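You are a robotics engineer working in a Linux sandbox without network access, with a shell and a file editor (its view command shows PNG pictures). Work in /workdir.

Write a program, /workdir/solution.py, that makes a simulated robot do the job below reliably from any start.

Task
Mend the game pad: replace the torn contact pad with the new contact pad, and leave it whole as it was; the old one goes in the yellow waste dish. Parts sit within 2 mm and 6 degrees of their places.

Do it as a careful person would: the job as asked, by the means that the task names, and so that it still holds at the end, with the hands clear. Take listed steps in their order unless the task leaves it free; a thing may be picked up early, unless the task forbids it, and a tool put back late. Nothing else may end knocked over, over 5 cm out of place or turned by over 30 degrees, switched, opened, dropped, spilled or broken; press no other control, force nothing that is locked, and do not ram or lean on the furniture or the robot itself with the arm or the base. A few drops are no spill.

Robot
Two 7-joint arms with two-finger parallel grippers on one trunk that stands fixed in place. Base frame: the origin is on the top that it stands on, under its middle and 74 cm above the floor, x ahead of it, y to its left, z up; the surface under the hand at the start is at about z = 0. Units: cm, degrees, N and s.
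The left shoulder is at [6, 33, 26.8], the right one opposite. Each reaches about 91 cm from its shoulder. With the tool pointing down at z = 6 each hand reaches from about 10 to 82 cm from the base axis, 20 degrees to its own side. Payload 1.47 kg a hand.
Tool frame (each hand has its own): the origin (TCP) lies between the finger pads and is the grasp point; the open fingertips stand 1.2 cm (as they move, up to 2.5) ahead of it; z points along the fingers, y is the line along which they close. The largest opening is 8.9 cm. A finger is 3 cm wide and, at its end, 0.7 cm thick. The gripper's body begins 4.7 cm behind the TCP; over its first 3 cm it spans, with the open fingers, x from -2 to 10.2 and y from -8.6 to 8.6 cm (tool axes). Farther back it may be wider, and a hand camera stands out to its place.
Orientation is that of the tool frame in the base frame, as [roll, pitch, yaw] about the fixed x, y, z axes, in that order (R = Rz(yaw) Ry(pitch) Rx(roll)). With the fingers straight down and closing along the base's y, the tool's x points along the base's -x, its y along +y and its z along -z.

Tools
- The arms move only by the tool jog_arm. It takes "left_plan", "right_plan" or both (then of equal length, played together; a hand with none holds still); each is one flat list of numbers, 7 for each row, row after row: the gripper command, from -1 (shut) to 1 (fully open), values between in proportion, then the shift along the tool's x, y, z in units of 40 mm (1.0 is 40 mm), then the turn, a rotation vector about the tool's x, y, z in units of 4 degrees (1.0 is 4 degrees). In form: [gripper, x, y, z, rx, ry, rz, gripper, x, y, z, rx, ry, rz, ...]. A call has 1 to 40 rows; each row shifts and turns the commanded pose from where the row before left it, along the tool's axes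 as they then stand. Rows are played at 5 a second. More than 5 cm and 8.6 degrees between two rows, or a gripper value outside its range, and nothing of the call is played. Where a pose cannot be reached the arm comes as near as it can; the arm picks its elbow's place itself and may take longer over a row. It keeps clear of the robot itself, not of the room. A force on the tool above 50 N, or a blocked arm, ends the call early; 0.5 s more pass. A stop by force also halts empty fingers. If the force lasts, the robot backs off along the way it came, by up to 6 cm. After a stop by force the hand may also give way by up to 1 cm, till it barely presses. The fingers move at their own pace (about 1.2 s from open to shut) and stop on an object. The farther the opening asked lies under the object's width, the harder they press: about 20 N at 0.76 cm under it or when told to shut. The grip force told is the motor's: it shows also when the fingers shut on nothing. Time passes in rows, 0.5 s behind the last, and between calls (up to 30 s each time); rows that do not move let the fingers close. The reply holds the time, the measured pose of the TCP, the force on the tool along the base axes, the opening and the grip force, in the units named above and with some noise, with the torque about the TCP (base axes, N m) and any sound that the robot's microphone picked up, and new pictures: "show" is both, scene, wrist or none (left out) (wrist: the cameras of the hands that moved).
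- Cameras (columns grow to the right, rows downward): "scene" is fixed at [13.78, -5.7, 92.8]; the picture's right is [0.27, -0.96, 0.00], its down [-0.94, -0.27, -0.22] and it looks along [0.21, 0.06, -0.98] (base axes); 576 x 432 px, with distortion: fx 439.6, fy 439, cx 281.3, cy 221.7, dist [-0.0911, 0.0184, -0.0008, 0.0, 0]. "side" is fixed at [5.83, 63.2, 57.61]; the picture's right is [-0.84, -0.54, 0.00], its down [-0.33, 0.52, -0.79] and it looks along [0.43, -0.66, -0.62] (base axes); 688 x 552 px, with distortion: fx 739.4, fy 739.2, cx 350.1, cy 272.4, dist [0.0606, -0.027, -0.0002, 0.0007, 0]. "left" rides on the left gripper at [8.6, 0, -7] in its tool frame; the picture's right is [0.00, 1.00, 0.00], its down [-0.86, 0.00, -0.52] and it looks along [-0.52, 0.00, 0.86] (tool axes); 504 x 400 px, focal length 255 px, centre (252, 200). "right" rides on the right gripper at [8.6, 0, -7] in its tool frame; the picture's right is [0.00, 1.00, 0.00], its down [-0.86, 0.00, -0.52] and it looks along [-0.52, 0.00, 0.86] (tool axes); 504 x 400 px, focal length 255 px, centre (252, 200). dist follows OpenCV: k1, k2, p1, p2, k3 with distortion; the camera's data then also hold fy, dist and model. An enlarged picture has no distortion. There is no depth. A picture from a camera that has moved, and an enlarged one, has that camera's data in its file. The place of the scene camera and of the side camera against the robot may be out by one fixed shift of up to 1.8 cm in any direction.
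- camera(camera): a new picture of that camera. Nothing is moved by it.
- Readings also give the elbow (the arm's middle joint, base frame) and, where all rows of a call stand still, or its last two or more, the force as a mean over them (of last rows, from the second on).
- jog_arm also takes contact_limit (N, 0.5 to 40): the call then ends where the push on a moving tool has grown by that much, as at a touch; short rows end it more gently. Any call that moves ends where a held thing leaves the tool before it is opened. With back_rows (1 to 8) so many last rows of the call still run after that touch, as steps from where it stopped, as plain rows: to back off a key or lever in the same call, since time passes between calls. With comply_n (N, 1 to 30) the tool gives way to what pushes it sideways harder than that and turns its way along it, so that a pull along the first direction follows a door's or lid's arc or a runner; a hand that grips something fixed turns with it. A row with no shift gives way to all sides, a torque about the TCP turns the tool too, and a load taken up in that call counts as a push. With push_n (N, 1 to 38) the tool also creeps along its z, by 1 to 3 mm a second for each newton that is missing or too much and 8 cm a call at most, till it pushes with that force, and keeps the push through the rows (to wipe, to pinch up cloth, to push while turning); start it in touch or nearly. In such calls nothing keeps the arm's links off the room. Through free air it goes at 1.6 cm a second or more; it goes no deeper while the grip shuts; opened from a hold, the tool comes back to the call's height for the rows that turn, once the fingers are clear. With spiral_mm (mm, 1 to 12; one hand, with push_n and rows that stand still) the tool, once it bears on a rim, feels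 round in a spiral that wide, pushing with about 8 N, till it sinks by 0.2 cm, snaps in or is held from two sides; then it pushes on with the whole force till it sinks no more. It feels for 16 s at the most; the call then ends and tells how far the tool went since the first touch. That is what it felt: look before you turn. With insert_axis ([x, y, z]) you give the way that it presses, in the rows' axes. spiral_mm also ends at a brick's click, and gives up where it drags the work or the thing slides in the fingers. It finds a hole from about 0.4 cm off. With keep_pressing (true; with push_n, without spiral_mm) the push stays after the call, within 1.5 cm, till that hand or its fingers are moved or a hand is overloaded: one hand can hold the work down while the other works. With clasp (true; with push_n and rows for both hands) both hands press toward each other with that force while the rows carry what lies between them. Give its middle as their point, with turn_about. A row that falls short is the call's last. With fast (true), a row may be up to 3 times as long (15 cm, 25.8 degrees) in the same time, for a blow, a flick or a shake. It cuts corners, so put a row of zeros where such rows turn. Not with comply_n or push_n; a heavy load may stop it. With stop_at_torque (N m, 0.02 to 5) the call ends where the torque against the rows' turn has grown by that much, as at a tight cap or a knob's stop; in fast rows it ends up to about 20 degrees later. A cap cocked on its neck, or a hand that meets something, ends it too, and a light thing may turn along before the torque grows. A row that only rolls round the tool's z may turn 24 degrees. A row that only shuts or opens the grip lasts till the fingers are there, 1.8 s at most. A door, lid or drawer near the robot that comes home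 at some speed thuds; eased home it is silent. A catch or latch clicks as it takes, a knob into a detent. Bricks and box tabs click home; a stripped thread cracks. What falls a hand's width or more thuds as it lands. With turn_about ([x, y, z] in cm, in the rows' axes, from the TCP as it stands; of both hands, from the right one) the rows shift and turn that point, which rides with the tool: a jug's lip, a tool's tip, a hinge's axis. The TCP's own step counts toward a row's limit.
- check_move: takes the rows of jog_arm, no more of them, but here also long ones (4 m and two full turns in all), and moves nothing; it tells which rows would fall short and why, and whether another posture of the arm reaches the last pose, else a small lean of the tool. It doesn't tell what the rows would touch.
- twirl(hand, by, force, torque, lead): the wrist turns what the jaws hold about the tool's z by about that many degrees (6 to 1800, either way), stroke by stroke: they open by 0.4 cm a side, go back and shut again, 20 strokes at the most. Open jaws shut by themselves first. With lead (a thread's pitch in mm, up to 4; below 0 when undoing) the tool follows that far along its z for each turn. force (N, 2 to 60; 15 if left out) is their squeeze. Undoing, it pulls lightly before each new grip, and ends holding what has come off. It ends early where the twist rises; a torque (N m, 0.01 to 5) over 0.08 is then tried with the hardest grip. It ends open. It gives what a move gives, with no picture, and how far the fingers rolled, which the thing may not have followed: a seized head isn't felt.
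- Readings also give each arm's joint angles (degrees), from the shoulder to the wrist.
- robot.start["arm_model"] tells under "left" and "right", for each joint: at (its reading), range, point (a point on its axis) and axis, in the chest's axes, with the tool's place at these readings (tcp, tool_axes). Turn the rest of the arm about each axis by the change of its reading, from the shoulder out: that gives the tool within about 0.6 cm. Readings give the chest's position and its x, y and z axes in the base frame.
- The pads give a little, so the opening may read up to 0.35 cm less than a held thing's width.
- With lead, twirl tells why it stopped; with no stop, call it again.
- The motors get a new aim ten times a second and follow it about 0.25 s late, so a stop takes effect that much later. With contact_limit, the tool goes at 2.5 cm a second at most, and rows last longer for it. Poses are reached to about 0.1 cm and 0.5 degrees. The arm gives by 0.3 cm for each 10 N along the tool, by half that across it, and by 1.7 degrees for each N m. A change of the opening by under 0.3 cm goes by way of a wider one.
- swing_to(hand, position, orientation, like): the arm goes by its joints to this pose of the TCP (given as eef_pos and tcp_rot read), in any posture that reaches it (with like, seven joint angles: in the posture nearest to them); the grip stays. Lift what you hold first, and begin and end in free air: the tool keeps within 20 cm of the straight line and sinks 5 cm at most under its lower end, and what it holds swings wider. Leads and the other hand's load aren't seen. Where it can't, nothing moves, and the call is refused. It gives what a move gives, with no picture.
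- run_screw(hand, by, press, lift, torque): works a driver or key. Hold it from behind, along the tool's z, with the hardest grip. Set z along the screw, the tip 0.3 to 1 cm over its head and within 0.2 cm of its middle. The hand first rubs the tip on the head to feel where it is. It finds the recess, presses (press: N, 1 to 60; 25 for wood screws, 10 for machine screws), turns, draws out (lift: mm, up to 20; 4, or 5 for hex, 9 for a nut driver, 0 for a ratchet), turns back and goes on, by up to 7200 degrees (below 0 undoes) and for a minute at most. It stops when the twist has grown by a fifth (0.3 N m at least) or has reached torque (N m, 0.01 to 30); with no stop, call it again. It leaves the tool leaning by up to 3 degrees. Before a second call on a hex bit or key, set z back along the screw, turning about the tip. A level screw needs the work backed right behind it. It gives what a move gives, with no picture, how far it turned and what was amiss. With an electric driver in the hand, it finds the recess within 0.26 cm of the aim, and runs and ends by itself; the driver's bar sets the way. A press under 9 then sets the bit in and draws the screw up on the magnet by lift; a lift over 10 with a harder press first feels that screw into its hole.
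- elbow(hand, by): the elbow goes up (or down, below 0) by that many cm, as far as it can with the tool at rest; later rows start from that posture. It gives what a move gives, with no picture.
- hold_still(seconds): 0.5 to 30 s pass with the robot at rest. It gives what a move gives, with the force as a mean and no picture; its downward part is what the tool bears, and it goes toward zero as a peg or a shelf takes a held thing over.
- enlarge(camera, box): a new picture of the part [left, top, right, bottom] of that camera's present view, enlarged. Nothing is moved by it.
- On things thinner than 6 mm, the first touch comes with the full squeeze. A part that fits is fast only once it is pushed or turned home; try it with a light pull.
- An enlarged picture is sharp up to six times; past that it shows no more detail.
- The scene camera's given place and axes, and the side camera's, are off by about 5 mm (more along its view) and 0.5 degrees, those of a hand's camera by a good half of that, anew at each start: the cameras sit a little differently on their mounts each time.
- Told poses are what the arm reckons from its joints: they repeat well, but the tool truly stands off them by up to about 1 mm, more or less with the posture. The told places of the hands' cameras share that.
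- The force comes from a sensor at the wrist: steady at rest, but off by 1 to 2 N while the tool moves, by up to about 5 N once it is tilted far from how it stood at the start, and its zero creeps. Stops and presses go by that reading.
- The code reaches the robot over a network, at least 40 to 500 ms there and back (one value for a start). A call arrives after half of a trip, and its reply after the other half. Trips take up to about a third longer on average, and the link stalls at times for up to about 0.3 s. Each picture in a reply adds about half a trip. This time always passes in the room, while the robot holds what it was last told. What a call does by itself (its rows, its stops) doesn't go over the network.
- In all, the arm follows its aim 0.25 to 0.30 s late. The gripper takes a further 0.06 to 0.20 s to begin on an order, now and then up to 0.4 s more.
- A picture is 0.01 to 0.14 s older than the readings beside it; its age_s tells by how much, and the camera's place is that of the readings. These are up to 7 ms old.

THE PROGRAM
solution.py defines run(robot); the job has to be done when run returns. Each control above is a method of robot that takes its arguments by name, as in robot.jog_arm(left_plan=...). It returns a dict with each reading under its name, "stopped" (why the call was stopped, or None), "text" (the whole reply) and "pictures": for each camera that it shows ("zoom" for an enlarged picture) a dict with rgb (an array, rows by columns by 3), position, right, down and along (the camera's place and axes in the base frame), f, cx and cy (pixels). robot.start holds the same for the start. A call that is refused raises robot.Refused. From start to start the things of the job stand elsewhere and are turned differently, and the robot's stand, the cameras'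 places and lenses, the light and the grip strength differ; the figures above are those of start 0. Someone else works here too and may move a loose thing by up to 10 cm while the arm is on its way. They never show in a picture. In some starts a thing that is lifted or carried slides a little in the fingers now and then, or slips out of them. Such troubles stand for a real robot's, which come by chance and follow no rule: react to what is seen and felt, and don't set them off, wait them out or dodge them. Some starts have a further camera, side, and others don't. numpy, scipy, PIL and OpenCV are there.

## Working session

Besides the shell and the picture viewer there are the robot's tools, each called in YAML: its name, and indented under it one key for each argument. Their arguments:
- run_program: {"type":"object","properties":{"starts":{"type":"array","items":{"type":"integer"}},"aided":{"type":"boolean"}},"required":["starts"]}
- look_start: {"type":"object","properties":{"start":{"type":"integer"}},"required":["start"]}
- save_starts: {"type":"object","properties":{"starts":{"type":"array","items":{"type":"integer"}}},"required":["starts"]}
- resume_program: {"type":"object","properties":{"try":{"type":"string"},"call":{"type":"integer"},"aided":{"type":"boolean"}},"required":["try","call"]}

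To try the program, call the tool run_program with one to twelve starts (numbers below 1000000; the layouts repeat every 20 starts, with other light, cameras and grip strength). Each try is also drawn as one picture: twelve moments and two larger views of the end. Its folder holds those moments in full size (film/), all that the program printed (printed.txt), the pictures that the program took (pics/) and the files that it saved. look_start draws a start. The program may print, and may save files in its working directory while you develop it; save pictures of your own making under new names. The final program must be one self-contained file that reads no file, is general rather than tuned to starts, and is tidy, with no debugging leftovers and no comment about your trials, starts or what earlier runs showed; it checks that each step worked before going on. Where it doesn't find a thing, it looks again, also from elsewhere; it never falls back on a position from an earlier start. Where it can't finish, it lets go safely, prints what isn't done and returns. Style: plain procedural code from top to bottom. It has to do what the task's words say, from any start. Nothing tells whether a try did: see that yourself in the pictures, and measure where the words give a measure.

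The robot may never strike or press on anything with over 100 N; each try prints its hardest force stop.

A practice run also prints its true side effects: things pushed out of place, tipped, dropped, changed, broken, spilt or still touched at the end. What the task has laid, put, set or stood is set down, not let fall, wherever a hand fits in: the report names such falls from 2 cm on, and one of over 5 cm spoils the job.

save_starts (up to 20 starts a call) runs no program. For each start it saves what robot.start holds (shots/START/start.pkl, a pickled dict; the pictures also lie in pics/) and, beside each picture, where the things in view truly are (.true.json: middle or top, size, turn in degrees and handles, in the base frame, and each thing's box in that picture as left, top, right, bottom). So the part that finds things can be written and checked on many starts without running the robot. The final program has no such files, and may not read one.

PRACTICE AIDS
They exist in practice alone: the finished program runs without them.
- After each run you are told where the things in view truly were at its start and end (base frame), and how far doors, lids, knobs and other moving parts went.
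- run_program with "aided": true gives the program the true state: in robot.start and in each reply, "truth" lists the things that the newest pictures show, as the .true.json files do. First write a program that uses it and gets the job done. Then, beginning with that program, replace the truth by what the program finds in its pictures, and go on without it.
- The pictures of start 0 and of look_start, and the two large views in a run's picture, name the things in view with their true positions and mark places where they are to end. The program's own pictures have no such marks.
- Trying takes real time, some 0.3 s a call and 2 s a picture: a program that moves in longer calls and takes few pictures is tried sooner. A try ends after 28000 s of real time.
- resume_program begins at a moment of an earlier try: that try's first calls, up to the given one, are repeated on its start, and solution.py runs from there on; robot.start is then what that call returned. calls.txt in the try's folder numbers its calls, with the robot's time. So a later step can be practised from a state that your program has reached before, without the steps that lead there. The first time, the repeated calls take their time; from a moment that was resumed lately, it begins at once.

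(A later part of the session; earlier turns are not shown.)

```bash
cd /workdir && ls && ls src dev runs | head -120 && wc -l src/* && cat src/a_head* src/b_models*
```

```text
__pycache__
dev
pics
runs
shots
solution.py
src
start0
dev:
build.sh
e1.py
e10.py
e11.py
e12.py
e13.py
e14.py
e15.py
e16.py
e17.py
e2.py
e3.py
e4.py
e5.py
e6.py
e7.py
e8.py
e9.py
hook.py
inhand.py
inject.py
kin.py
lib.py
mk.sh
mont.py
moved.py
off.py
pic.py
places.py
pp.py
resume.py
sub.py
sum.py
vis.py

runs:
002_start0
003_start0
004_start0
005_start0
006_start0
007_start0
008_start0
009_start0
010_start0
011_start0
011_start1
011_start2
011_start3
011_start4
011_start5
012_start0
013_start0
013_start1
013_start10
013_start11
013_start2
013_start3
013_start4
013_start5
013_start6
013_start7
013_start8
013_start9
014_start4
015_start4
016_start3
017_start12
018_start10
019_start10
020_start10
021_start0
021_start1
021_start12
021_start17
021_start4
021_start6
022_start21
022_start22
022_start23
022_start25
023_start20
023_start22
023_start23
023_start24
023_start26
023_start27
023_start28
023_start29
023_start30
023_start31
024_start11
025_start23
025_start24
025_start27
025_start30

src:
a_head.py
b_models.py
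c_see.py
d_move.py
e_find.py
f_work.py
  153 src/a_head.py
  175 src/b_models.py
  196 src/c_see.py
  111 src/d_move.py
  161 src/e_find.py
  325 src/f_work.py
 1121 total
"""Mend the game pad: take it apart, swap the torn contact pad for the new one, and put it together again.

The left arm does the work and its hand camera does the seeing. Every thing is described by a few
convex solids, whose edges are fitted to the pictures and which also tell where the fingers have room.
Lengths are in cm, angles in degrees, forces in N. Poses are 4 x 4 matrices in the base frame.
"""
import itertools
import re
from types import SimpleNamespace

import cv2
import numpy as np
from scipy import ndimage
from scipy.spatial import ConvexHull
from scipy.spatial.transform import Rotation


# ---------------------------------------------------------------------------------------------- poses

def place(x=0.0, y=0.0, z=0.0, yaw=0.0):
    return nudge([x, y, z, 0, 0, yaw])


def nudge(step):
    """The pose given by a shift and a rotation vector."""
    pose = np.eye(4)
    pose[:3, :3] = Rotation.from_rotvec(step[3:6], degrees=True).as_matrix()
    pose[:3, 3] = step[:3]
    return pose


def raised(pose, by):
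    return place(z=by) @ pose


def difference(start, end):
    """The shift and rotation vector that lead from start to end, in the axes of start."""
    step = inverse(start) @ end
    return np.r_[step[:3, 3], Rotation.from_matrix(step[:3, :3]).as_rotvec(degrees=True)]


def near(one, other, shift, turn):
    step = difference(one, other)
    return np.linalg.norm(step[:3]) < shift and np.linalg.norm(step[3:]) < turn


def inverse(pose):
    return np.linalg.inv(pose)


def moved(pose, points):
    return np.asarray(points, float) @ pose[:3, :3].T + pose[:3, 3]


def unit(vectors):
    return vectors / (np.linalg.norm(vectors, axis=-1, keepdims=True) + 1e-9)


def yaw_of(pose):
    return np.degrees(np.arctan2(-pose[0, 1], pose[1, 1]))


def tilt_of(pose):
    return np.degrees(np.arccos(np.clip(pose[2, 2], -1, 1)))


# --------------------------------------------------------------------------------------------- solids

def solid(points, colour):
    """The convex hull of the points, with its planes and with the two faces of each edge."""
    points = np.array(points, float)
    hull = ConvexHull(points)
    face = np.repeat(np.arange(len(hull.simplices)), 3)
    other = hull.neighbors.ravel()
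    ends = hull.simplices[:, [[1, 2], [0, 2], [0, 1]]].reshape(-1, 2)
    normals = hull.equations[:, :3]
    real = (face < other) & (np.sum(normals[face] * normals[other], 1) < 0.9999)
    corners = points[hull.vertices]
    centre = (corners.min(0) + corners.max(0)) / 2
    return SimpleNamespace(
        planes=np.unique(hull.equations.round(5), axis=0), corners=corners, centre=centre,
        radius=np.linalg.norm(corners - centre, axis=1).max(), edges=points[ends[real]],
        sides=np.stack([normals[face[real]], normals[other[real]]], 1), colour=np.array(colour, float))


def block(x, y, z, colour, corner=0.0, edge=0.0):
    """A box between the given limits; corner rounds it as seen from above, edge rounds its top and bottom."""
    low, high = np.sort([x, y, z]).T
    corner = max(corner, edge)
    core = (high - low) / 2 - [corner, corner, edge]
    arc = np.radians([0, 30, 60, 90])
    octant = [core + [(corner - edge + edge * np.cos(b)) * np.cos(a),
                      (corner - edge + edge * np.cos(b)) * np.sin(a), edge * np.sin(b)] for a in arc for b in arc]
    signs = np.array([[i, j, k] for i in (-1, 1) for j in (-1, 1) for k in (-1, 1)])
    return solid((signs[:, None] * octant).reshape(-1, 3) + (low + high) / 2, colour)


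def post(x, y, rings, colour):
    """A round solid through rings of (radius, height)."""
    angles = np.radians(np.arange(0, 360, 22.5))
    return solid([[x + r * np.cos(a), y + r * np.sin(a), z] for r, z in rings for a in angles], colour)


def wall(outline, thickness, z, colour):
    """Solids along the inside of a closed outline that runs counter-clockwise."""
    outer = np.array(outline, float)
    inner = inset(outer, thickness)
    return [solid([[*p, h] for p in (outer[i - 1], outer[i], inner[i - 1], inner[i]) for h in z], colour)
            for i in range(len(outer))]


def inset(outline, by):
    along = unit(np.roll(outline, -1, 0) - outline)
    normal = unit(along + np.roll(along, 1, 0)) @ [[0, 1], [-1, 0]]
    return outline + by * normal / np.sum(normal * (along @ [[0, 1], [-1, 0]]), 1, keepdims=True)


def corners_of(solids):
    return np.concatenate([piece.corners for piece in solids])


def cast(things, origin, rays):
    """Follows unit rays to the first of the (solids, pose) things: depth, its index, colour and normal."""
    depth, owner = np.full(len(rays), 1e6), np.full(len(rays), -1)
    colour, normal = np.zeros((len(rays), 3)), np.zeros((len(rays), 3))
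    for index, (solids, pose) in enumerate(things):
        offset = pose[:3, 3] - origin
        size = max(piece.radius + np.linalg.norm(piece.centre) for piece in solids)
        toward = np.flatnonzero(offset @ offset - (rays @ offset) ** 2 < size ** 2)
        start, ways = moved(inverse(pose), origin), rays[toward] @ pose[:3, :3]
        for piece in solids if len(toward) else ():
            offset = piece.centre - start
            close = offset @ offset - (ways @ offset) ** 2 < piece.radius ** 2
            if not close.any():
                continue
            slope = ways[close] @ piece.planes[:, :3].T + 1e-12
            reach = -(piece.planes[:, :3] @ start + piece.planes[:, 3]) / slope
            entries = np.where(slope < 0, reach, -np.inf)
            entry, which = entries.max(1), toward[close]
            hit = (entry > 0) & (entry < np.where(slope > 0, reach, np.inf).min(1)) & (entry < depth[which])
            which = which[hit]
            depth[which], owner[which], colour[which] = entry[hit], index, piece.colour
            normal[which] = piece.planes[entries[hit].argmax(1), :3] @ pose[:3, :3].T
    return depth, owner, colour, normal


def tops(things, points):
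    """The height of the things under each point, and the index of the thing there."""
    above = np.array([30, 0, 2e4])
    rays = np.c_[points[:, :2], np.zeros(len(points))] - above
    rays /= np.linalg.norm(rays, axis=1, keepdims=True)
    depth, owner, _, _ = cast(things, above, rays)
    return above[2] + depth * rays[:, 2], owner

# --------------------------------------------------------------------------------------------- shapes
# Each part has its origin on its underside, with x away from the robot and y along the game pad.

RED, BLACK, WHITE, CREAM = (187, 80, 65), (48, 47, 47), (200, 200, 195), (190, 187, 168)
GREEN, GREY, YELLOW, METAL = (112, 138, 118), (130, 132, 141), (185, 148, 40), (185, 185, 180)
BLUE, KHAKI, COPPER = (60, 115, 175), (168, 152, 70), (175, 105, 50)

HALF_RIM = np.array([(-2.5, 2.41), (-2.64, 2.8), (-3.0, 3.15), (-3.54, 3.43), (-4.4, 3.78), (-5.17, 4.2),
                     (-5.74, 4.76), (-6.09, 5.31), (-6.19, 5.8), (-6.09, 6.29), (-5.74, 6.88), (-5.1, 7.25),
                     (-4.3, 7.42), (-3.4, 7.5), (-2.0, 7.48), (-0.19, 7.36), (1.35, 7.2), (1.97, 7.03),
                     (2.35, 6.71), (2.5, 6.26)])
RIM = np.r_[HALF_RIM[::-1], HALF_RIM * [1, -1]]
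SIGNS = (-1, 1)
RAILS = (1.2, -5.15)


def shell(levels):
    """The game pad's outline, set in by the given amounts at the given heights, as a body and two grips."""
    rings = [np.c_[inset(RIM, by), np.full(len(RIM), z)] for by, z in levels]
    groups = ([*range(6), 19, 20, *range(34, 40)], range(4, 17), range(23, 36), [4, 16, 17, 18], [35, 23, 22, 21])
    return [solid(np.concatenate([ring[list(group)] for ring in rings]), RED) for group in groups]


def pad_shape(colour):
    dots = [post(x, y, [(0.24, 0.5), (0.24, 0.61)], BLACK) for x, y in ((0.8, 0), (-0.8, 0), (0, 0.8), (0, -0.8))]
    return dots + [block((-1.4, 1.4), (-1.4, 1.4), (0, 0.48), colour, 0.47),
                   block((-1.4, 1.4), (-1.4, 1.4), (0.1, 0.6), colour, 0.47, 0.12)]


def rear_shape():
    return shell([(0, 0), (0, 1.41), (0.08, 1.9), (0.28, 2.03), (0.78, 2.11)]) + [
        block((-1.05, 1.08), (-2.19, 2.19), (2.0, 2.115), (75, 75, 72))]


def cell_shape():
    return [block((-1.4, 1.4), (-1.29, 1.29), (0.01, 0.79), METAL, edge=0.15)] + [
        block((1.32 * s, 1.6 * s), (-1.3, 1.3), (0, 0.8), YELLOW, edge=0.09) for s in SIGNS]


def key_shape():
    return [block((0.4, 1.17), (-1.2, 1.2), (0, 1.8), BLACK, edge=0.2),
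            block((0.1, 0.55), (-0.71, 0.71), (0.5, 1.76), BLACK),
            block((-0.23, 0.12), (-0.71, 0.71), (0, 1.76), BLACK),
            block((-1.12, -0.2), (-0.71, 0.71), (1.37, 1.55), (80, 80, 84))]


def motor_shape():
    return [block((-0.95, 1.0), (-0.79, 0.79), (0, 1.19), METAL, edge=0.25),
            block((-1.0, -0.8), (-0.8, 0.8), (0, 1.2), YELLOW, edge=0.08),
            block((0.41, 0.98), (-0.49, 0.49), (1.1, 1.37), BLACK),
            block((0.38, 2.68), (-0.5, 0.5), (1.35, 1.5), COPPER)]


def frame_shape():
    solids = [block((-1.8, 1.8), (-5.4, 5.4), (0.34, 0.5), CREAM)]
    for s in SIGNS:
        solids += [block((1.66 * s, 1.8 * s), (-0.5, 0.5), (0.4, 0.68), CREAM),
                   post(0, 1.5 * s, [(0.26, 0), (0.26, 0.505)], (60, 65, 55))]
        solids += [block((1.4 * t, 1.7 * t), (5.0 * s, 5.3 * s), (0, 0.4), CREAM) for t in SIGNS]
    return solids


def board_shape():
    return [block((-1.8, 1.8), (-5.5, 5.5), (0, 0.16), (55, 100, 58)),
            block((1.15, 1.8), (-0.46, 0.46), (0.1, 0.36), METAL),
            block((-1.26, -0.75), (-4.0, -2.78), (0.1, 0.34), WHITE),
            block((-0.83, 0.05), (2.78, 3.62), (0.1, 0.3), BLACK)]


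def jig_shape():
    """The jig with the front shell and the arrow key rubber in it; its origin is on the table, under the cell."""
    solids = [block((-7.65, 4.28), (-9.74, 9.74), (0, 0.92), GREY)] + shell([(0.08, 2.0), (0, 2.2)])
    solids += wall(RIM, 0.18, (2.2, 2.6), RED)
    solids += [block((-1.4, 1.4), (-5.8, -3.0), (2.2, 2.8), BLUE, 0.52),
               block((-2.0, 2.0), (-1.8, 1.8), (0.7, 2.0), BLACK)]
    for s in SIGNS:
        solids += [block((-3.73, -0.1), (7.5 * s, 8.88 * s), (0.7, 2.45), BLACK),
                   post(0, 1.5 * s, [(0.36, 2.2), (0.36, 2.9)], RED),
                   post(0, 1.5 * s, [(0.19, 2.9), (0.19, 3.7), (0.07, 4.1)], RED)]
        solids += [post(x, y * s, [(0.17, 2.2), (0.17, 2.75), (0.07, 3.1)], RED)
                   for x, y in ((2.05, 1.85), (-2.15, 6.9), (-5.7, 5.6))]
    return solids


def mat_shape():
    return [block((-14.93, 14.93), (-9.43, 9.43), (0, 0.4), GREY, 0.9)] + [
        block((x - 1, x + 1), (-y, y), (0.3, 1.2), GREY) for x, y in zip(RAILS, (4, 4.2))]


def dish_shape():
    turns = np.radians(np.add.outer([0, 90, 180, 270], [0, 30, 60, 90]).ravel())
    corners = np.repeat([(4.48, 3.48), (-4.48, 3.48), (-4.48, -3.48), (4.48, -3.48)], 4, 0)
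    rim = corners + np.c_[np.cos(turns), np.sin(turns)]
    return wall(rim, 0.4, (0.35, 2.3), YELLOW) + [block((-5.2, 5.2), (-4.2, 4.2), (0, 0.4), YELLOW, 0.7)]


def tip(opening):
    """How far the fingertips stand ahead of the TCP."""
    return np.sqrt(5.5 ** 2 - (0.8935 - opening / 2) ** 2) - 3.004


def finger_shape(opening):
    """What hides the view: both fingers and their links in the tool frame, with a margin."""
    end, inner = tip(opening) + 0.1, opening / 2
    solids = []
    for s in SIGNS:
        solids += [block((-1.65, 1.65), (s * (inner - 0.08), s * (inner + 0.8)), (end - 4.4, end), BLACK),
                   block((-0.9, 0.9), (s * inner, s * (inner + 1.5)), (end - 4.4, end - 0.85), BLACK),
                   solid([(x * 1.7, s * y, z) for x in SIGNS for y, z in (
                       (inner + 0.5, end - 3.6), (inner + 2.0, end - 3.6), (1.0, -4.7), (7.5, -4.7))], BLACK)]
    return solids + [block((-2, 3.7), (-8.6, 8.6), (-5.5, -4.7), WHITE)]


def hand_points(opening):
    """Points on the underside of the fingers and of the gripper's body, in the tool frame."""
    end, inner = tip(opening), opening / 2
    patches = [((-1.5, 1.5, 21), (inner + 0.06, inner + 0.7, 6), end),
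               ((-0.8, 0.8, 7), (inner + 0.7, inner + 1.45, 4), end - 0.85),
               ((-1.5, 1.5, 5), (inner + 0.7, inner + 2.3, 3), end - 3.0),
               ((-2, 11, 8), (0, 8.6, 6), -4.7)]
    return np.array([(x, s * y, z) for xs, ys, z in patches for x in np.linspace(*xs) for y in np.linspace(*ys)
                     for s in SIGNS])


def thing(solids, seat=(0, 0, 0), aside=(0, 0), repeats=1, snaps=False, grips=()):
    """The seat and the wished place aside are given in the jig's frame; repeats counts the yaws that look alike."""
    return SimpleNamespace(solids=solids, seat=place(*seat), aside=aside, repeats=repeats, snaps=snaps, grips=grips)


def grip_at(x, z, heading, width, opening, slides, leans=(30, -30)):
    """Where the fingertips go in the part's frame, how far they may be shifted along it and how the hand may lean."""
    stances = [(slide, 0) for slide in slides] + [(0, lean) for lean in leans]
    return SimpleNamespace(x=x, z=z, heading=heading, width=width, opening=opening, stances=stances)


SHORT, MEDIUM, LONG = (0, -0.6, 0.6), (0, -0.6, 0.6, -1.2, 1.2), (0, -1.2, 1.2, -2.5, 2.5, -4, 4)
PAD_GRIPS = [grip_at(0, 0.25, 90, 2.8, 3.15, MEDIUM)]
CELL_GRIPS = [grip_at(0, 0.25, 90, 3.2, 4.0, MEDIUM), grip_at(0, 0.25, 0, 2.6, 3.4, MEDIUM)]
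KEY_GRIPS = [grip_at(0.8, 0.5, 0, 2.4, 3.1, (1.1, 0.5, -0.1, -0.9))]
MOTOR_GRIPS = [grip_at(0, 0.5, 0, 1.6, 2.4, MEDIUM)]
SHELL_GRIPS = [grip_at(0, 0.6, 90, 5.0, 6.5, SHORT, ())]
FRAME_GRIPS = [grip_at(0, 0.09, 90, 3.6, 4.3, LONG, ())]
BOARD_GRIPS = [grip_at(0, -0.22, 90, 3.6, 4.3, LONG, ()), grip_at(1.45, 0.17, 90, 0.7, 1.3, SHORT, ())]
THINGS = {
    'table': thing([block((-30, 110), (-90, 90), (-1, 0), GREEN)]),
    'mat': thing(mat_shape()),
    'jig': thing(jig_shape()),
    'dish': thing(dish_shape(), repeats=2),
    'rear shell': thing(rear_shape(), (0, 0, 2.6), (11.5, 23.5), 1, True, SHELL_GRIPS),
    'cell': thing(cell_shape(), (0, 0, 3.6), (11, 0), 2, True, CELL_GRIPS),
    'left key': thing(key_shape(), (2.1, 3.8, 2.2), (7.5, 6.5), 1, True, KEY_GRIPS),
    'right key': thing(key_shape(), (2.1, -3.8, 2.2), (7.5, -6.5), 1, True, KEY_GRIPS),
    'left motor': thing(motor_shape(), (-4.1, 5.3, 2.2), (12, 10), 1, True, MOTOR_GRIPS),
    'right motor': thing(motor_shape(), (-4.1, -5.3, 2.2), (12, -10), 1, True, MOTOR_GRIPS),
    'frame': thing(frame_shape(), (0, 0, 3.06), (-13.5, 0), 2, True, FRAME_GRIPS),
    'board': thing(board_shape(), (0, 0, 2.9), (0, 16), 1, False, BOARD_GRIPS),
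    'torn pad': thing(pad_shape(KHAKI), (0, 4.4, 2.2), (0, -16), 4, False, PAD_GRIPS),
    'new pad': thing(pad_shape(WHITE), (0, 4.4, 2.2), (8, 10), 4, False, PAD_GRIPS),
}
COVERING = ['rear shell', 'cell', 'left key', 'right key', 'left motor', 'right motor', 'frame', 'board']

state = SimpleNamespace()


class Trouble(Exception):
    """The job cannot be finished."""


class Mishap(Exception):
    """A step went wrong and can be tried again."""


def scene(*without):
    return [(THINGS[name].solids, pose) for name, pose in state.poses.items() if name not in without]
```

```bash
cd /workdir && cat src/c_see* src/d_move*
```

```text
# --------------------------------------------------------------------------------------------- seeing

def camera_of(view):
    return view.camera @ state.lens


def pixels(view, points):
    local = moved(inverse(camera_of(view)), points)
    return view.centre + view.f * local[:, :2] / np.maximum(local[:, 2:], 0.1)


def rays_through(view, spots):
    return unit(np.c_[(spots - view.centre) / view.f, np.ones(len(spots))] @ camera_of(view)[:3, :3].T)


def sample(image, spots):
    spots = np.asarray(spots, np.float32)
    return cv2.remap(image, spots[..., 0], spots[..., 1], cv2.INTER_LINEAR, borderMode=cv2.BORDER_REPLICATE)


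def in_picture(view, spots, margin=4):
    return ((spots > margin) & (spots < np.array(view.image.shape[1::-1]) - margin)).all(-1)


def tone(colour):
    """Colours on a scale on which a change of the light is a shift."""
    return np.log(np.asarray(colour, np.float32) + 20)


def render(view, spots, things):
    """What the things would look like at these pixels; the fingers count as one more thing behind the last."""
    depth, owner, colour, normal = cast(things + [(view.fingers, view.tool)], camera_of(view)[:3, 3],
                                        rays_through(view, spots))
    return depth, owner, tone(colour * (0.52 + 0.48 * normal[:, 2:])), normal


def outline(view, solids, pose, others):
    """Points on the edges that the view should show, their direction across and the change of tone across."""
    eye = camera_of(view)[:3, 3]
    edges = np.concatenate([piece.edges for piece in solids])
    sides = np.concatenate([piece.sides for piece in solids])
    facing = np.einsum('esk,ek->es', sides, moved(inverse(pose), eye) - edges[:, 0]) > 0
    sharp = np.sum(sides[:, 0] * sides[:, 1], 1) < 0.6
    edges = edges[(facing[:, 0] != facing[:, 1]) | (facing.all(1) & sharp)]
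    flat = pixels(view, moved(pose, edges.reshape(-1, 3))).reshape(-1, 2, 2)
    length = np.minimum(np.linalg.norm(flat[:, 1] - flat[:, 0], axis=1), 2000)
    total = np.cumsum(length)
    stations = np.arange(1.0, total[-1], max(3.0, total[-1] / 900))
    which = np.searchsorted(total, stations)
    share = (total[which] - stations) / length[which]
    points = edges[which, 1] + share[:, None] * (edges[which, 0] - edges[which, 1])
    across = unit(flat[which, 1] - flat[which, 0]) @ [[0, 1], [-1, 0]]
    spots = pixels(view, moved(pose, points))
    inside = in_picture(view, spots)
    points, across, spots = points[inside], across[inside], spots[inside]
    distance = np.linalg.norm(moved(pose, points) - eye, axis=1)
    things = [(solids, pose)] + others
    depth, owner, shade, _ = render(view, np.r_[spots - across, spots + across], things)
    depth, owner, shade = depth.reshape(2, -1), owner.reshape(2, -1), shade.reshape(2, -1, 3)
    change = shade[1] - shade[0]
    shown = ((owner == 0) & (np.abs(depth - distance) < 0.3)).any(0) & (depth > distance - 0.3).all(0)
    shown &= (owner < len(things)).all(0) & (np.linalg.norm(change, axis=1) > 0.2)
    return points[shown], across[shown], change[shown]


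def edge_evidence(view, solids, pose, others, reach):
    """For each outline point, how much the picture looks like that edge at 41 steps across it, and by how
    many of these steps it goes across when the thing or the camera is nudged."""
    points, across, change = outline(view, solids, pose, others)
    if len(points) < 3:
        return np.zeros((0, 41)), np.zeros((0, 12)), np.zeros(0)
    world = moved(pose, points)
    spots = pixels(view, world)
    camera = camera_of(view)
    scale = view.f / np.median(moved(inverse(camera), world)[:, 2])
    step = max(reach * scale / 20, 0.25)
    blur = max(0.9, 0.7 * step)
    image = cv2.GaussianBlur(view.image, (0, 0), blur)
    line = spots[:, None] + across[:, None] * (np.arange(-20, 21) * step)[:, None]
    jump = sample(image, line + 1.6 * blur * across[:, None]) - sample(image, line - 1.6 * blur * across[:, None])
    along = np.maximum(np.einsum('nsk,nk->ns', jump, unit(change)), 0)
    along *= (along / (np.linalg.norm(jump, axis=2) + 1e-6)) ** 2
    slopes = []
    for axis in np.eye(6) * 0.01:
        slopes.append((pixels(view, moved(pose @ nudge(axis), points)),
                       pixels(view, moved(camera @ nudge(-axis) @ inverse(camera), world))))
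    slopes = np.einsum('awnk,nk->nwa', np.array(slopes) - spots, across).reshape(-1, 12) / 0.01 / step
    return along, slopes, np.full(len(points), step / scale)


def best_step(evidence, slopes, spread, offset):
    """Searches the nudge that lays most outline points on edges, by narrowing random trials."""
    random = np.random.default_rng(0)
    rows = np.arange(len(evidence))
    free = np.flatnonzero(spread)
    worth = np.pad(evidence / (evidence + 0.25), ((0, 0), (1, 1)))
    mean, shape = np.zeros(len(free)), np.diag(np.minimum(spread[free], 9 / np.abs(slopes[:, free]).max(0)) ** 2)
    best = mean
    for blur in (2.0, 1.2, 0.8, 0.5, 0.5):
        smooth = cv2.GaussianBlur(worth, (9, 1), blur)
        trials = np.r_[[best], random.multivariate_normal(mean, shape, 1200)]
        cells = np.clip(np.rint(trials @ slopes[:, free].T) + 21, 0, 42).astype(int)
        score = smooth[rows, cells].mean(1) - 0.006 * np.sum(((trials + offset[free]) / spread[free]) ** 2, 1)
        top = trials[np.argsort(-score)[:40]]
        best, mean = top[0], top.mean(0)
        shape = 1.3 * np.cov(top.T).reshape(len(free), -1) + 0.01 * shape
    step = np.zeros(12)
    step[free] = best
    return step


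def polished(evidence, slopes, size, spread, offset, step, tolerance):
    """Refines a nudge by robust least squares on the nearest edges; also gives the share of points that fit."""
    left, middle, right = evidence[:, :-2], evidence[:, 1:-1], evidence[:, 2:]
    peak = (middle > left) & (middle >= right) & (middle > np.maximum(0.05, 0.2 * evidence.max(1, keepdims=True)))
    places = np.arange(-19, 20) + 0.5 * (right - left) / np.maximum(2 * middle - left - right, 1e-6)
    places = np.where(peak, places, 1e3)
    rows, free = np.arange(len(evidence)), np.flatnonzero(spread)
    width = np.maximum(tolerance / size, 3.0)
    for _ in range(8):
        gaps = places - (slopes @ step)[:, None]
        nearest = np.abs(gaps).argmin(1)
        gap, strength = gaps[rows, nearest], middle[rows, nearest]
        weight = np.maximum(1 - (gap / width) ** 2, 0) ** 2 * strength / (strength + 0.15) * (size / 0.07) ** 2
        system = slopes[:, free].T * weight
        step[free] += np.linalg.solve(system @ slopes[:, free] + np.diag(spread[free] ** -2.0),
                                      system @ gap - (step + offset)[free] / spread[free] ** 2)
    return step, np.mean(np.abs(gap) < 0.7 * width)


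def fit(views, solids, guess, others, spread, lens_spread=(0,) * 6):
    """Fits a thing to the views. The spreads tell how far off the guess (in its own axes) and the camera may be.
    Gives the pose and the share of its outline that the pictures confirm."""
    spread = np.array([*spread, *lens_spread], float)
    pose, lens, share = guess, state.lens, 0.0
    size = max(piece.radius + np.linalg.norm(piece.centre) for piece in solids)
    reach = min(2.5 * max(spread[:3].max(), np.radians(spread[3:6].max()) * size, spread[6:9].max()), 1.2)
    for reach in (reach, max(reach / 2, 0.2), max(reach / 4, 0.15), 0.15):
        found = [edge_evidence(view, solids, pose, others, reach) for view in views]
        evidence, slopes, step_size = (np.concatenate(column) for column in zip(*found))
        if len(evidence) < 20:
            return pose, 0.0
        offset = np.r_[difference(guess, pose), difference(lens, state.lens)]
        step = best_step(evidence, slopes, spread, offset) if reach > 0.15 else np.zeros(12)
        step, share = polished(evidence, slopes, step_size, spread, offset, step, 0.05 + 0.008 * size)
        pose, state.lens = pose @ nudge(step[:6]), state.lens @ nudge(step[6:])
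    return pose, share



def mismatch(image, expected):
    """From 0 where a colour is as expected to 1 where it is another; a mere shadow counts little."""
    change = image - expected
    light = change.mean(-1)
    hue = np.linalg.norm(change - light[..., None], axis=-1)
    return np.minimum((hue / (0.07 + 0.6 * np.std(expected, axis=-1))) ** 2 + (light / 0.8) ** 2, 1)


def proposals(view, solids, others, support=0.0):
    """Where a view from straight above shows colours like the thing's, that the other things do not explain.
    Gives poses with a score, the best first."""
    spots = np.mgrid[0:view.image.shape[0]:2, 0:view.image.shape[1]:2][::-1].transpose(1, 2, 0) + 0.5
    image = sample(view.image, spots)
    _, owner, expected, _ = render(view, spots.reshape(-1, 2), others)
    seen = (owner < len(others)).reshape(spots.shape[:2])
    odd = seen * mismatch(image, expected.reshape(image.shape))
    eye = camera_of(view)[:3, 3]
    top = corners_of(solids)[:, 2].max()
    scale = view.f / (eye[2] - support - top) / 2
    half = int(scale * (np.linalg.norm(corners_of(solids)[:, :2], axis=1).max() + 1))
    middle = pixels(view, [[eye[0], eye[1], support]])[0]
    patch = np.mgrid[-half:half + 1, -half:half + 1][::-1].transpose(1, 2, 0) * 2 + middle
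    rays = rays_through(view, patch.reshape(-1, 2))
    gain = {tuple(piece.colour): odd - 0.7 * seen * mismatch(image, tone(piece.colour)) for piece in solids}
    found = []
    for yaw in range(0, 360, 10):
        _, owner, colour, _ = cast([(solids, place(eye[0], eye[1], support, yaw))], eye, rays)
        body = (owner == 0).reshape(patch.shape[:2])
        ring = ndimage.binary_dilation(body, iterations=max(2, int(0.6 * scale))) & ~body
        score = -0.6 * cv2.filter2D(odd, -1, ring / ring.sum(), borderType=cv2.BORDER_CONSTANT)
        for shade, image_gain in gain.items():
            mask = (colour == shade).all(1).reshape(body.shape)
            score += cv2.filter2D(image_gain, -1, mask / body.sum(), borderType=cv2.BORDER_CONSTANT)
        for _ in range(3):
            row, column = np.unravel_index(score.argmax(), score.shape)
            found.append((score[row, column], rays_through(view, spots[None, row, column])[0], yaw))
            cv2.circle(score, (int(column), int(row)), half, -1, -1)
    poses = []
    for score, ray, yaw in sorted(found, key=lambda entry: -entry[0]):
        lifted = [(pieces, raised(pose, 0.8 * top)) for pieces, pose in others]
        x, y, z = eye + ray * cast(lifted, eye, ray[None])[0][0]
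        pose = place(x, y, z - 0.8 * top, yaw)
        if not any(near(pose, other, 1.5, 25) for other, _ in poses):
            poses.append((pose, score))
    return poses


# --------------------------------------------------------------------------------------------- moving

DOWN = np.diag([-1.0, 1.0, -1.0, 1.0])
SHOULDER = np.array([6.0, 33.0])
CELL = 0.5
GRID = np.stack(np.meshgrid(np.arange(0, 80, CELL), np.arange(-45, 55, CELL), indexing='ij'), -1)


def tool_pose():
    pose = place(*state.reading['left_eef_pos'])
    pose[:3, :3] = Rotation.from_euler('xyz', state.reading['left_tcp_rot'], degrees=True).as_matrix()
    return pose


def bearing_of(tool):
    return np.degrees(np.arctan2(*(tool[:2, 3] - SHOULDER)[::-1]))


def wrist_of(tool):
    """How far the hand is turned against the arm; the wrist cannot go round through zero."""
    return (yaw_of(tool) - bearing_of(tool) + 10) % 360 - 10


def way(start, end, step, turn_step=7.5):
    """Poses on the straight line from start to end, turning the way that the wrist can go."""
    turn = bearing_of(end) + wrist_of(end) - bearing_of(start) - wrist_of(start)
    lean = difference(place(yaw=turn) @ start, end) * [0, 0, 0, 1, 1, 1]
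    shift = end[:3, 3] - start[:3, 3]
    count = int(max(np.linalg.norm(shift) / step, (abs(turn) + np.linalg.norm(lean)) / turn_step)) + 1
    poses = []
    for share in np.arange(1, count + 1) / count:
        poses.append(place(yaw=turn * share) @ start @ nudge(lean * share))
        poses[-1][:3, 3] = start[:3, 3] + shift * share
    return poses


def rows_along(poses):
    return [float(value) for before, after in zip([state.aim] + poses, poses)
            for value in (state.grip, *difference(before, after) / 4)]


def follow(poses, touch=None):
    """Moves the tool through the poses and counts the parts that snap in or pop out. Tells whether it got to the last one."""
    for first in range(0, len(poses), 40):
        stretch = poses[first:first + 40]
        limit = {'contact_limit': touch} if touch else {}
        state.reading = state.robot.jog_arm(left_plan=rows_along(stretch), **limit)
        for sound in re.findall('snap|pop', ''.join(re.findall('heard:.*', state.reading['text']))):
            state.snapped = max(0, state.snapped + (1 if sound == 'snap' else -1))
            state.sound = sound
        if state.reading['stopped'] or 'out of reach' in state.reading['text']:
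            state.aim = tool_pose()
            if 'left the tool' in (state.reading['stopped'] or ''):
                raise Mishap('it slipped out of the fingers')
            return False
        state.aim = stretch[-1] @ nudge(difference(stretch[-1], tool_pose()) / 2)
    return True


def move(target, step, touch=None):
    return follow(way(state.aim, target, step), touch)


def set_opening(width):
    grip = float(np.clip(width / 4.44 - 1, -1, 1))
    if grip != state.grip:
        state.grip = grip
        follow([state.aim])


def overhead(tool):
    """The tool pose, raised so far that the hand and what it holds pass over everything on the table."""
    points = hand_points(state.reading['left_opening'])
    if state.load:
        points = np.r_[points, moved(state.held, corners_of(THINGS[state.load].solids))]
    highest = max(moved(pose, corners_of(solids))[:, 2].max() for solids, pose in scene(state.load))
    return raised(tool, max(0.0, highest + (0.45 if state.load else 1.2) - moved(tool, points)[:, 2].min()))


def cross(target):
    """Goes straight up if need be, and then across to above the target."""
    start, end = overhead(state.aim), overhead(target)
    poses = way(state.aim, start, 1.5) + [start] if start[2, 3] > state.aim[2, 3] + 0.15 else []
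    if not follow(poses + way(start, end, 3.0)):
        raise Mishap('the hand did not get there')


def on_grid(values, points):
    return ndimage.map_coordinates(values, ((points[:, :2] - GRID[0, 0]) / CELL).T, order=0, mode='nearest')


def has_room(tool, openings, *without):
    points = np.concatenate([moved(tool, hand_points(opening)) for opening in openings])
    return (points[:, 2] > np.maximum(tops(scene(*without), points)[0], on_grid(state.strange, points)) - 0.02).all()


def reachable(tool):
    if not 12 < wrist_of(tool) < 325:
        return False
    poses = way(overhead(state.aim), overhead(tool), 5.0, 20.0)
    points = np.concatenate([moved(pose, hand_points(8.9)) for pose in poses[len(poses) // 2:]])
    if (points[:, 2] < on_grid(state.strange, points)).any():
        return False
    return 'every row is in reach' in state.robot.check_move(left_plan=rows_along(poses + [tool]))['text']


def swing(hand, position, yaw, joints):
    state.reading = state.robot.swing_to(hand=hand, position=position, orientation=[180, 0, yaw - 180], like=joints)
    state.aim = tool_pose()
```

```bash
cd /workdir && cat src/e_find*
```

```text
# -------------------------------------------------------------------------------------------- finding

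SURE = 0.45
SURVEY = [(30, -2), (32, 22), (42, -12), (20, 8)]


def pose_of(picture):
    camera = place(*picture['position'])
    camera[:3, :3] = Rotation.from_matrix(np.c_[picture['right'], picture['down'], picture['along']]).as_matrix()
    return camera


def view_of(picture):
    return SimpleNamespace(image=tone(picture['rgb']) - state.tint, camera=pose_of(picture), f=picture['f'],
                           centre=np.array([picture['cx'], picture['cy']]) - 0.5,
                           tool=pose_of(picture) @ inverse(state.mount),
                           fingers=finger_shape(state.reading['left_opening']))


def look(solids=None, pose=None, margin=1.0):
    """A picture from the hand camera; given a thing, it is enlarged round that."""
    whole = view_of(state.robot.start['pictures']['left'])
    whole.camera = tool_pose() @ state.mount
    full = size = np.array(whole.image.shape[1::-1])
    if solids:
        spots = pixels(whole, moved(pose, corners_of(solids)))
        border = 2 * margin * whole.f / np.linalg.norm(pose[:3, 3] - whole.camera[:3, 3])
        size = full * np.clip(((np.ptp(spots, axis=0) + border) / full).max(), 0.3, 1)
    if size[0] > 0.9 * full[0]:
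        return view_of(state.robot.camera(camera='left')['pictures']['left'])
    corner = np.clip((spots.min(0) + spots.max(0) - size) / 2, 0, full - size)
    box = [int(value) for value in (*corner, *(corner + size))]
    return view_of(state.robot.enlarge(camera='left', box=box)['pictures']['zoom'])


def look_from(point, distance, pitch, headings, count, *zoom):
    """Views of the point from as many of the headings as are wanted and can be reached."""
    views = []
    set_opening(8.88)
    for heading in headings:
        tool = place(yaw=heading) @ nudge([0, 0, 0, 0, pitch, 0]) @ DOWN
        tool[:3, 3] = point - moved(tool @ state.mount, [0, 0, distance])
        if len(views) < count and reachable(tool):
            cross(tool)
            views.append(look(*zoom))
    return views


def look_down(x, y, height):
    """A view from straight above the place, in a list; from nearer to the middle if the arm cannot get there."""
    for share in (0, 0.25, 0.5):
        views = look_from([x + share * (32 - x), y + share * (5 - y), 0], height, 31.1, (90, 135, 180, 45), 1)
        if views:
            return views
    return []


def candidates(view, solids, others):
    """Groups of proposed poses, one group for each place within the arm's range."""
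    groups, size = [], np.linalg.norm(corners_of(solids), axis=1).max()
    for pose, score in proposals(view, solids, others):
        if score > 0.12 and 4 < pose[0, 3] < 70 and -40 < pose[1, 3] < 55:
            same = [group for group in groups if np.linalg.norm(group[0][:2, 3] - pose[:2, 3]) < 2 + 0.6 * size]
            (same[0] if same else groups).append(pose if same else [pose])
    return groups[:3]


def find_game_pad():
    """Finds the closed game pad in its jig. Seen from three sides, it also shows how the camera sits."""
    closed = THINGS['jig'].solids + [solid(moved(THINGS[name].seat, piece.corners), piece.colour) for name in
                                     ('rear shell', 'left key', 'right key') for piece in THINGS[name].solids]
    for view in survey():
        for guess, *_ in candidates(view, closed, scene()):
            views = look_from(moved(guess, [-1.8, 0, 2.5]), 20, 0, (90, 180, 0, 135, 45), 3, closed, guess, 2.0)
            views.append(view)
            state.lens = np.eye(4)
            pose, _ = fit(views, closed, guess, scene(), (0.6, 0.6, 0, 0, 0, 3), (0.3, 0.3, 0.5, 0.3, 0.3, 0.3))
            pose, share = fit(views, closed, pose, scene(), (0.1, 0.1, 0, 0, 0, 1), (0.1, 0.1, 0.1, 0.2, 0.2, 0.2))
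            if share > SURE and len(views) > 2:
                state.poses['jig'] = pose
                for name in COVERING + ['torn pad']:
                    state.poses[name] = pose @ THINGS[name].seat
                return
    raise Trouble('the game pad was not found')


def survey():
    """Views of the whole table from above; each is taken when it is first asked for."""
    for index, (x, y) in enumerate(SURVEY):
        if index == len(state.survey):
            state.survey.append(look_down(x, y, 46))
        yield from state.survey[index]


def map_strange_things():
    """Marks whatever else the survey shows on the table. What stands beyond the game pad, as the leaflet
    does, is taken to rise steeply from its near edge."""
    points = np.c_[GRID.reshape(-1, 2), np.zeros(GRID[..., 0].size)]
    odd, seen = np.zeros(len(points)), np.zeros(len(points))
    for view in itertools.islice(survey(), 2):
        spots = pixels(view, points)
        owner = render(view, spots, scene())[1]
        shown = in_picture(view, spots) & (owner < len(state.poses))
        colours = sample(view.image, spots.reshape(GRID.shape)).reshape(-1, 3)
        odd += shown * (owner == 0) * mismatch(colours, tone(GREEN))
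        seen += shown
    odd = (odd > 0.7 * seen).reshape(GRID.shape[:2])
    nearest = ndimage.distance_transform_edt(seen.reshape(odd.shape) == 0, return_indices=True)[1]
    odd = ndimage.binary_opening(odd[tuple(nearest)], iterations=3)
    ramp = 1.4 * CELL * np.cumsum(odd & (GRID[..., 0] > state.poses['jig'][0, 3]), axis=0)
    state.strange = np.maximum(ndimage.maximum_filter1d(ramp, 7, axis=1), 0.5 * odd)


def resting(name, pose):
    """The pose laid flat on what is under the thing, if it is nearly so."""
    corners = corners_of(THINGS[name].solids)
    low, high = corners.min(0) * 0.85, corners.max(0) * 0.85
    footprint = np.mgrid[low[0]:high[0]:12j, low[1]:high[1]:12j, 0:1].reshape(3, -1).T
    level = tops(scene(name) if THINGS[name].grips or name == 'dish' else scene(name)[:1], moved(pose, footprint))[0].max()
    if tilt_of(pose) < 4 and abs(pose[2, 3] - level) < 0.3:
        return place(pose[0, 3], pose[1, 3], level, yaw_of(pose))
    return None


def search(name):
    """Looks for a thing from above, first round its last place, and takes a close look at what could be it."""
    solids, last = THINGS[name].solids, state.poses.get(name)
    size = np.linalg.norm(corners_of(solids), axis=1).max()
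    loose = 0 if last is None else 1
    if last is None:
        views = survey()
    else:
        views = (view for x, y, height in [(*last[:2, 3], 28)] + [(x, y, 40) for x, y in SURVEY]
                 for view in look_down(x, y, height))
    for view in views:
        for guesses in candidates(view, solids, scene(name)):
            middle = moved(guesses[0], corners_of(solids).mean(0))
            close = look_from(middle, 14.5 + 0.8 * size, 0, (90, 180, 135, 20, 45, 225), 2, solids, guesses[0], 2.5)
            fits = [fit(close + [view], solids, guess, scene(name), (0.6, 0.6, 0.3 * loose, 7 * loose, 7 * loose, 7))
                    for guess in guesses[:8]]
            pose, share = max(fits, key=lambda result: result[1])
            if share > SURE and close:
                flat = resting(name, pose)
                if flat is not None:
                    flat, flat_share = fit(close + [view], solids, flat, scene(name), (0.15, 0.15, 0, 0, 0, 2))
                    pose = flat if flat_share > share - 0.07 or not loose else pose
                turns = [pose @ place(yaw=yaw) for yaw in range(0, 360, 360 // THINGS[name].repeats)]
                state.poses[name] = pose if last is None else max(turns, key=lambda turn: turn[:3, 0] @ last[:3, 0])
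                return
    raise Trouble(f'the {name} was not found')


def check(name, shift, turn):
    """Fits a resting thing to a new picture. Tells whether it is there, about where it was."""
    solids, pose = THINGS[name].solids, state.poses[name]
    pose, share = fit([look(solids, pose)], solids, pose, scene(name), (shift, shift, 0, 0, 0, turn))
    if share > SURE:
        state.poses[name] = pose
    return share > SURE
```

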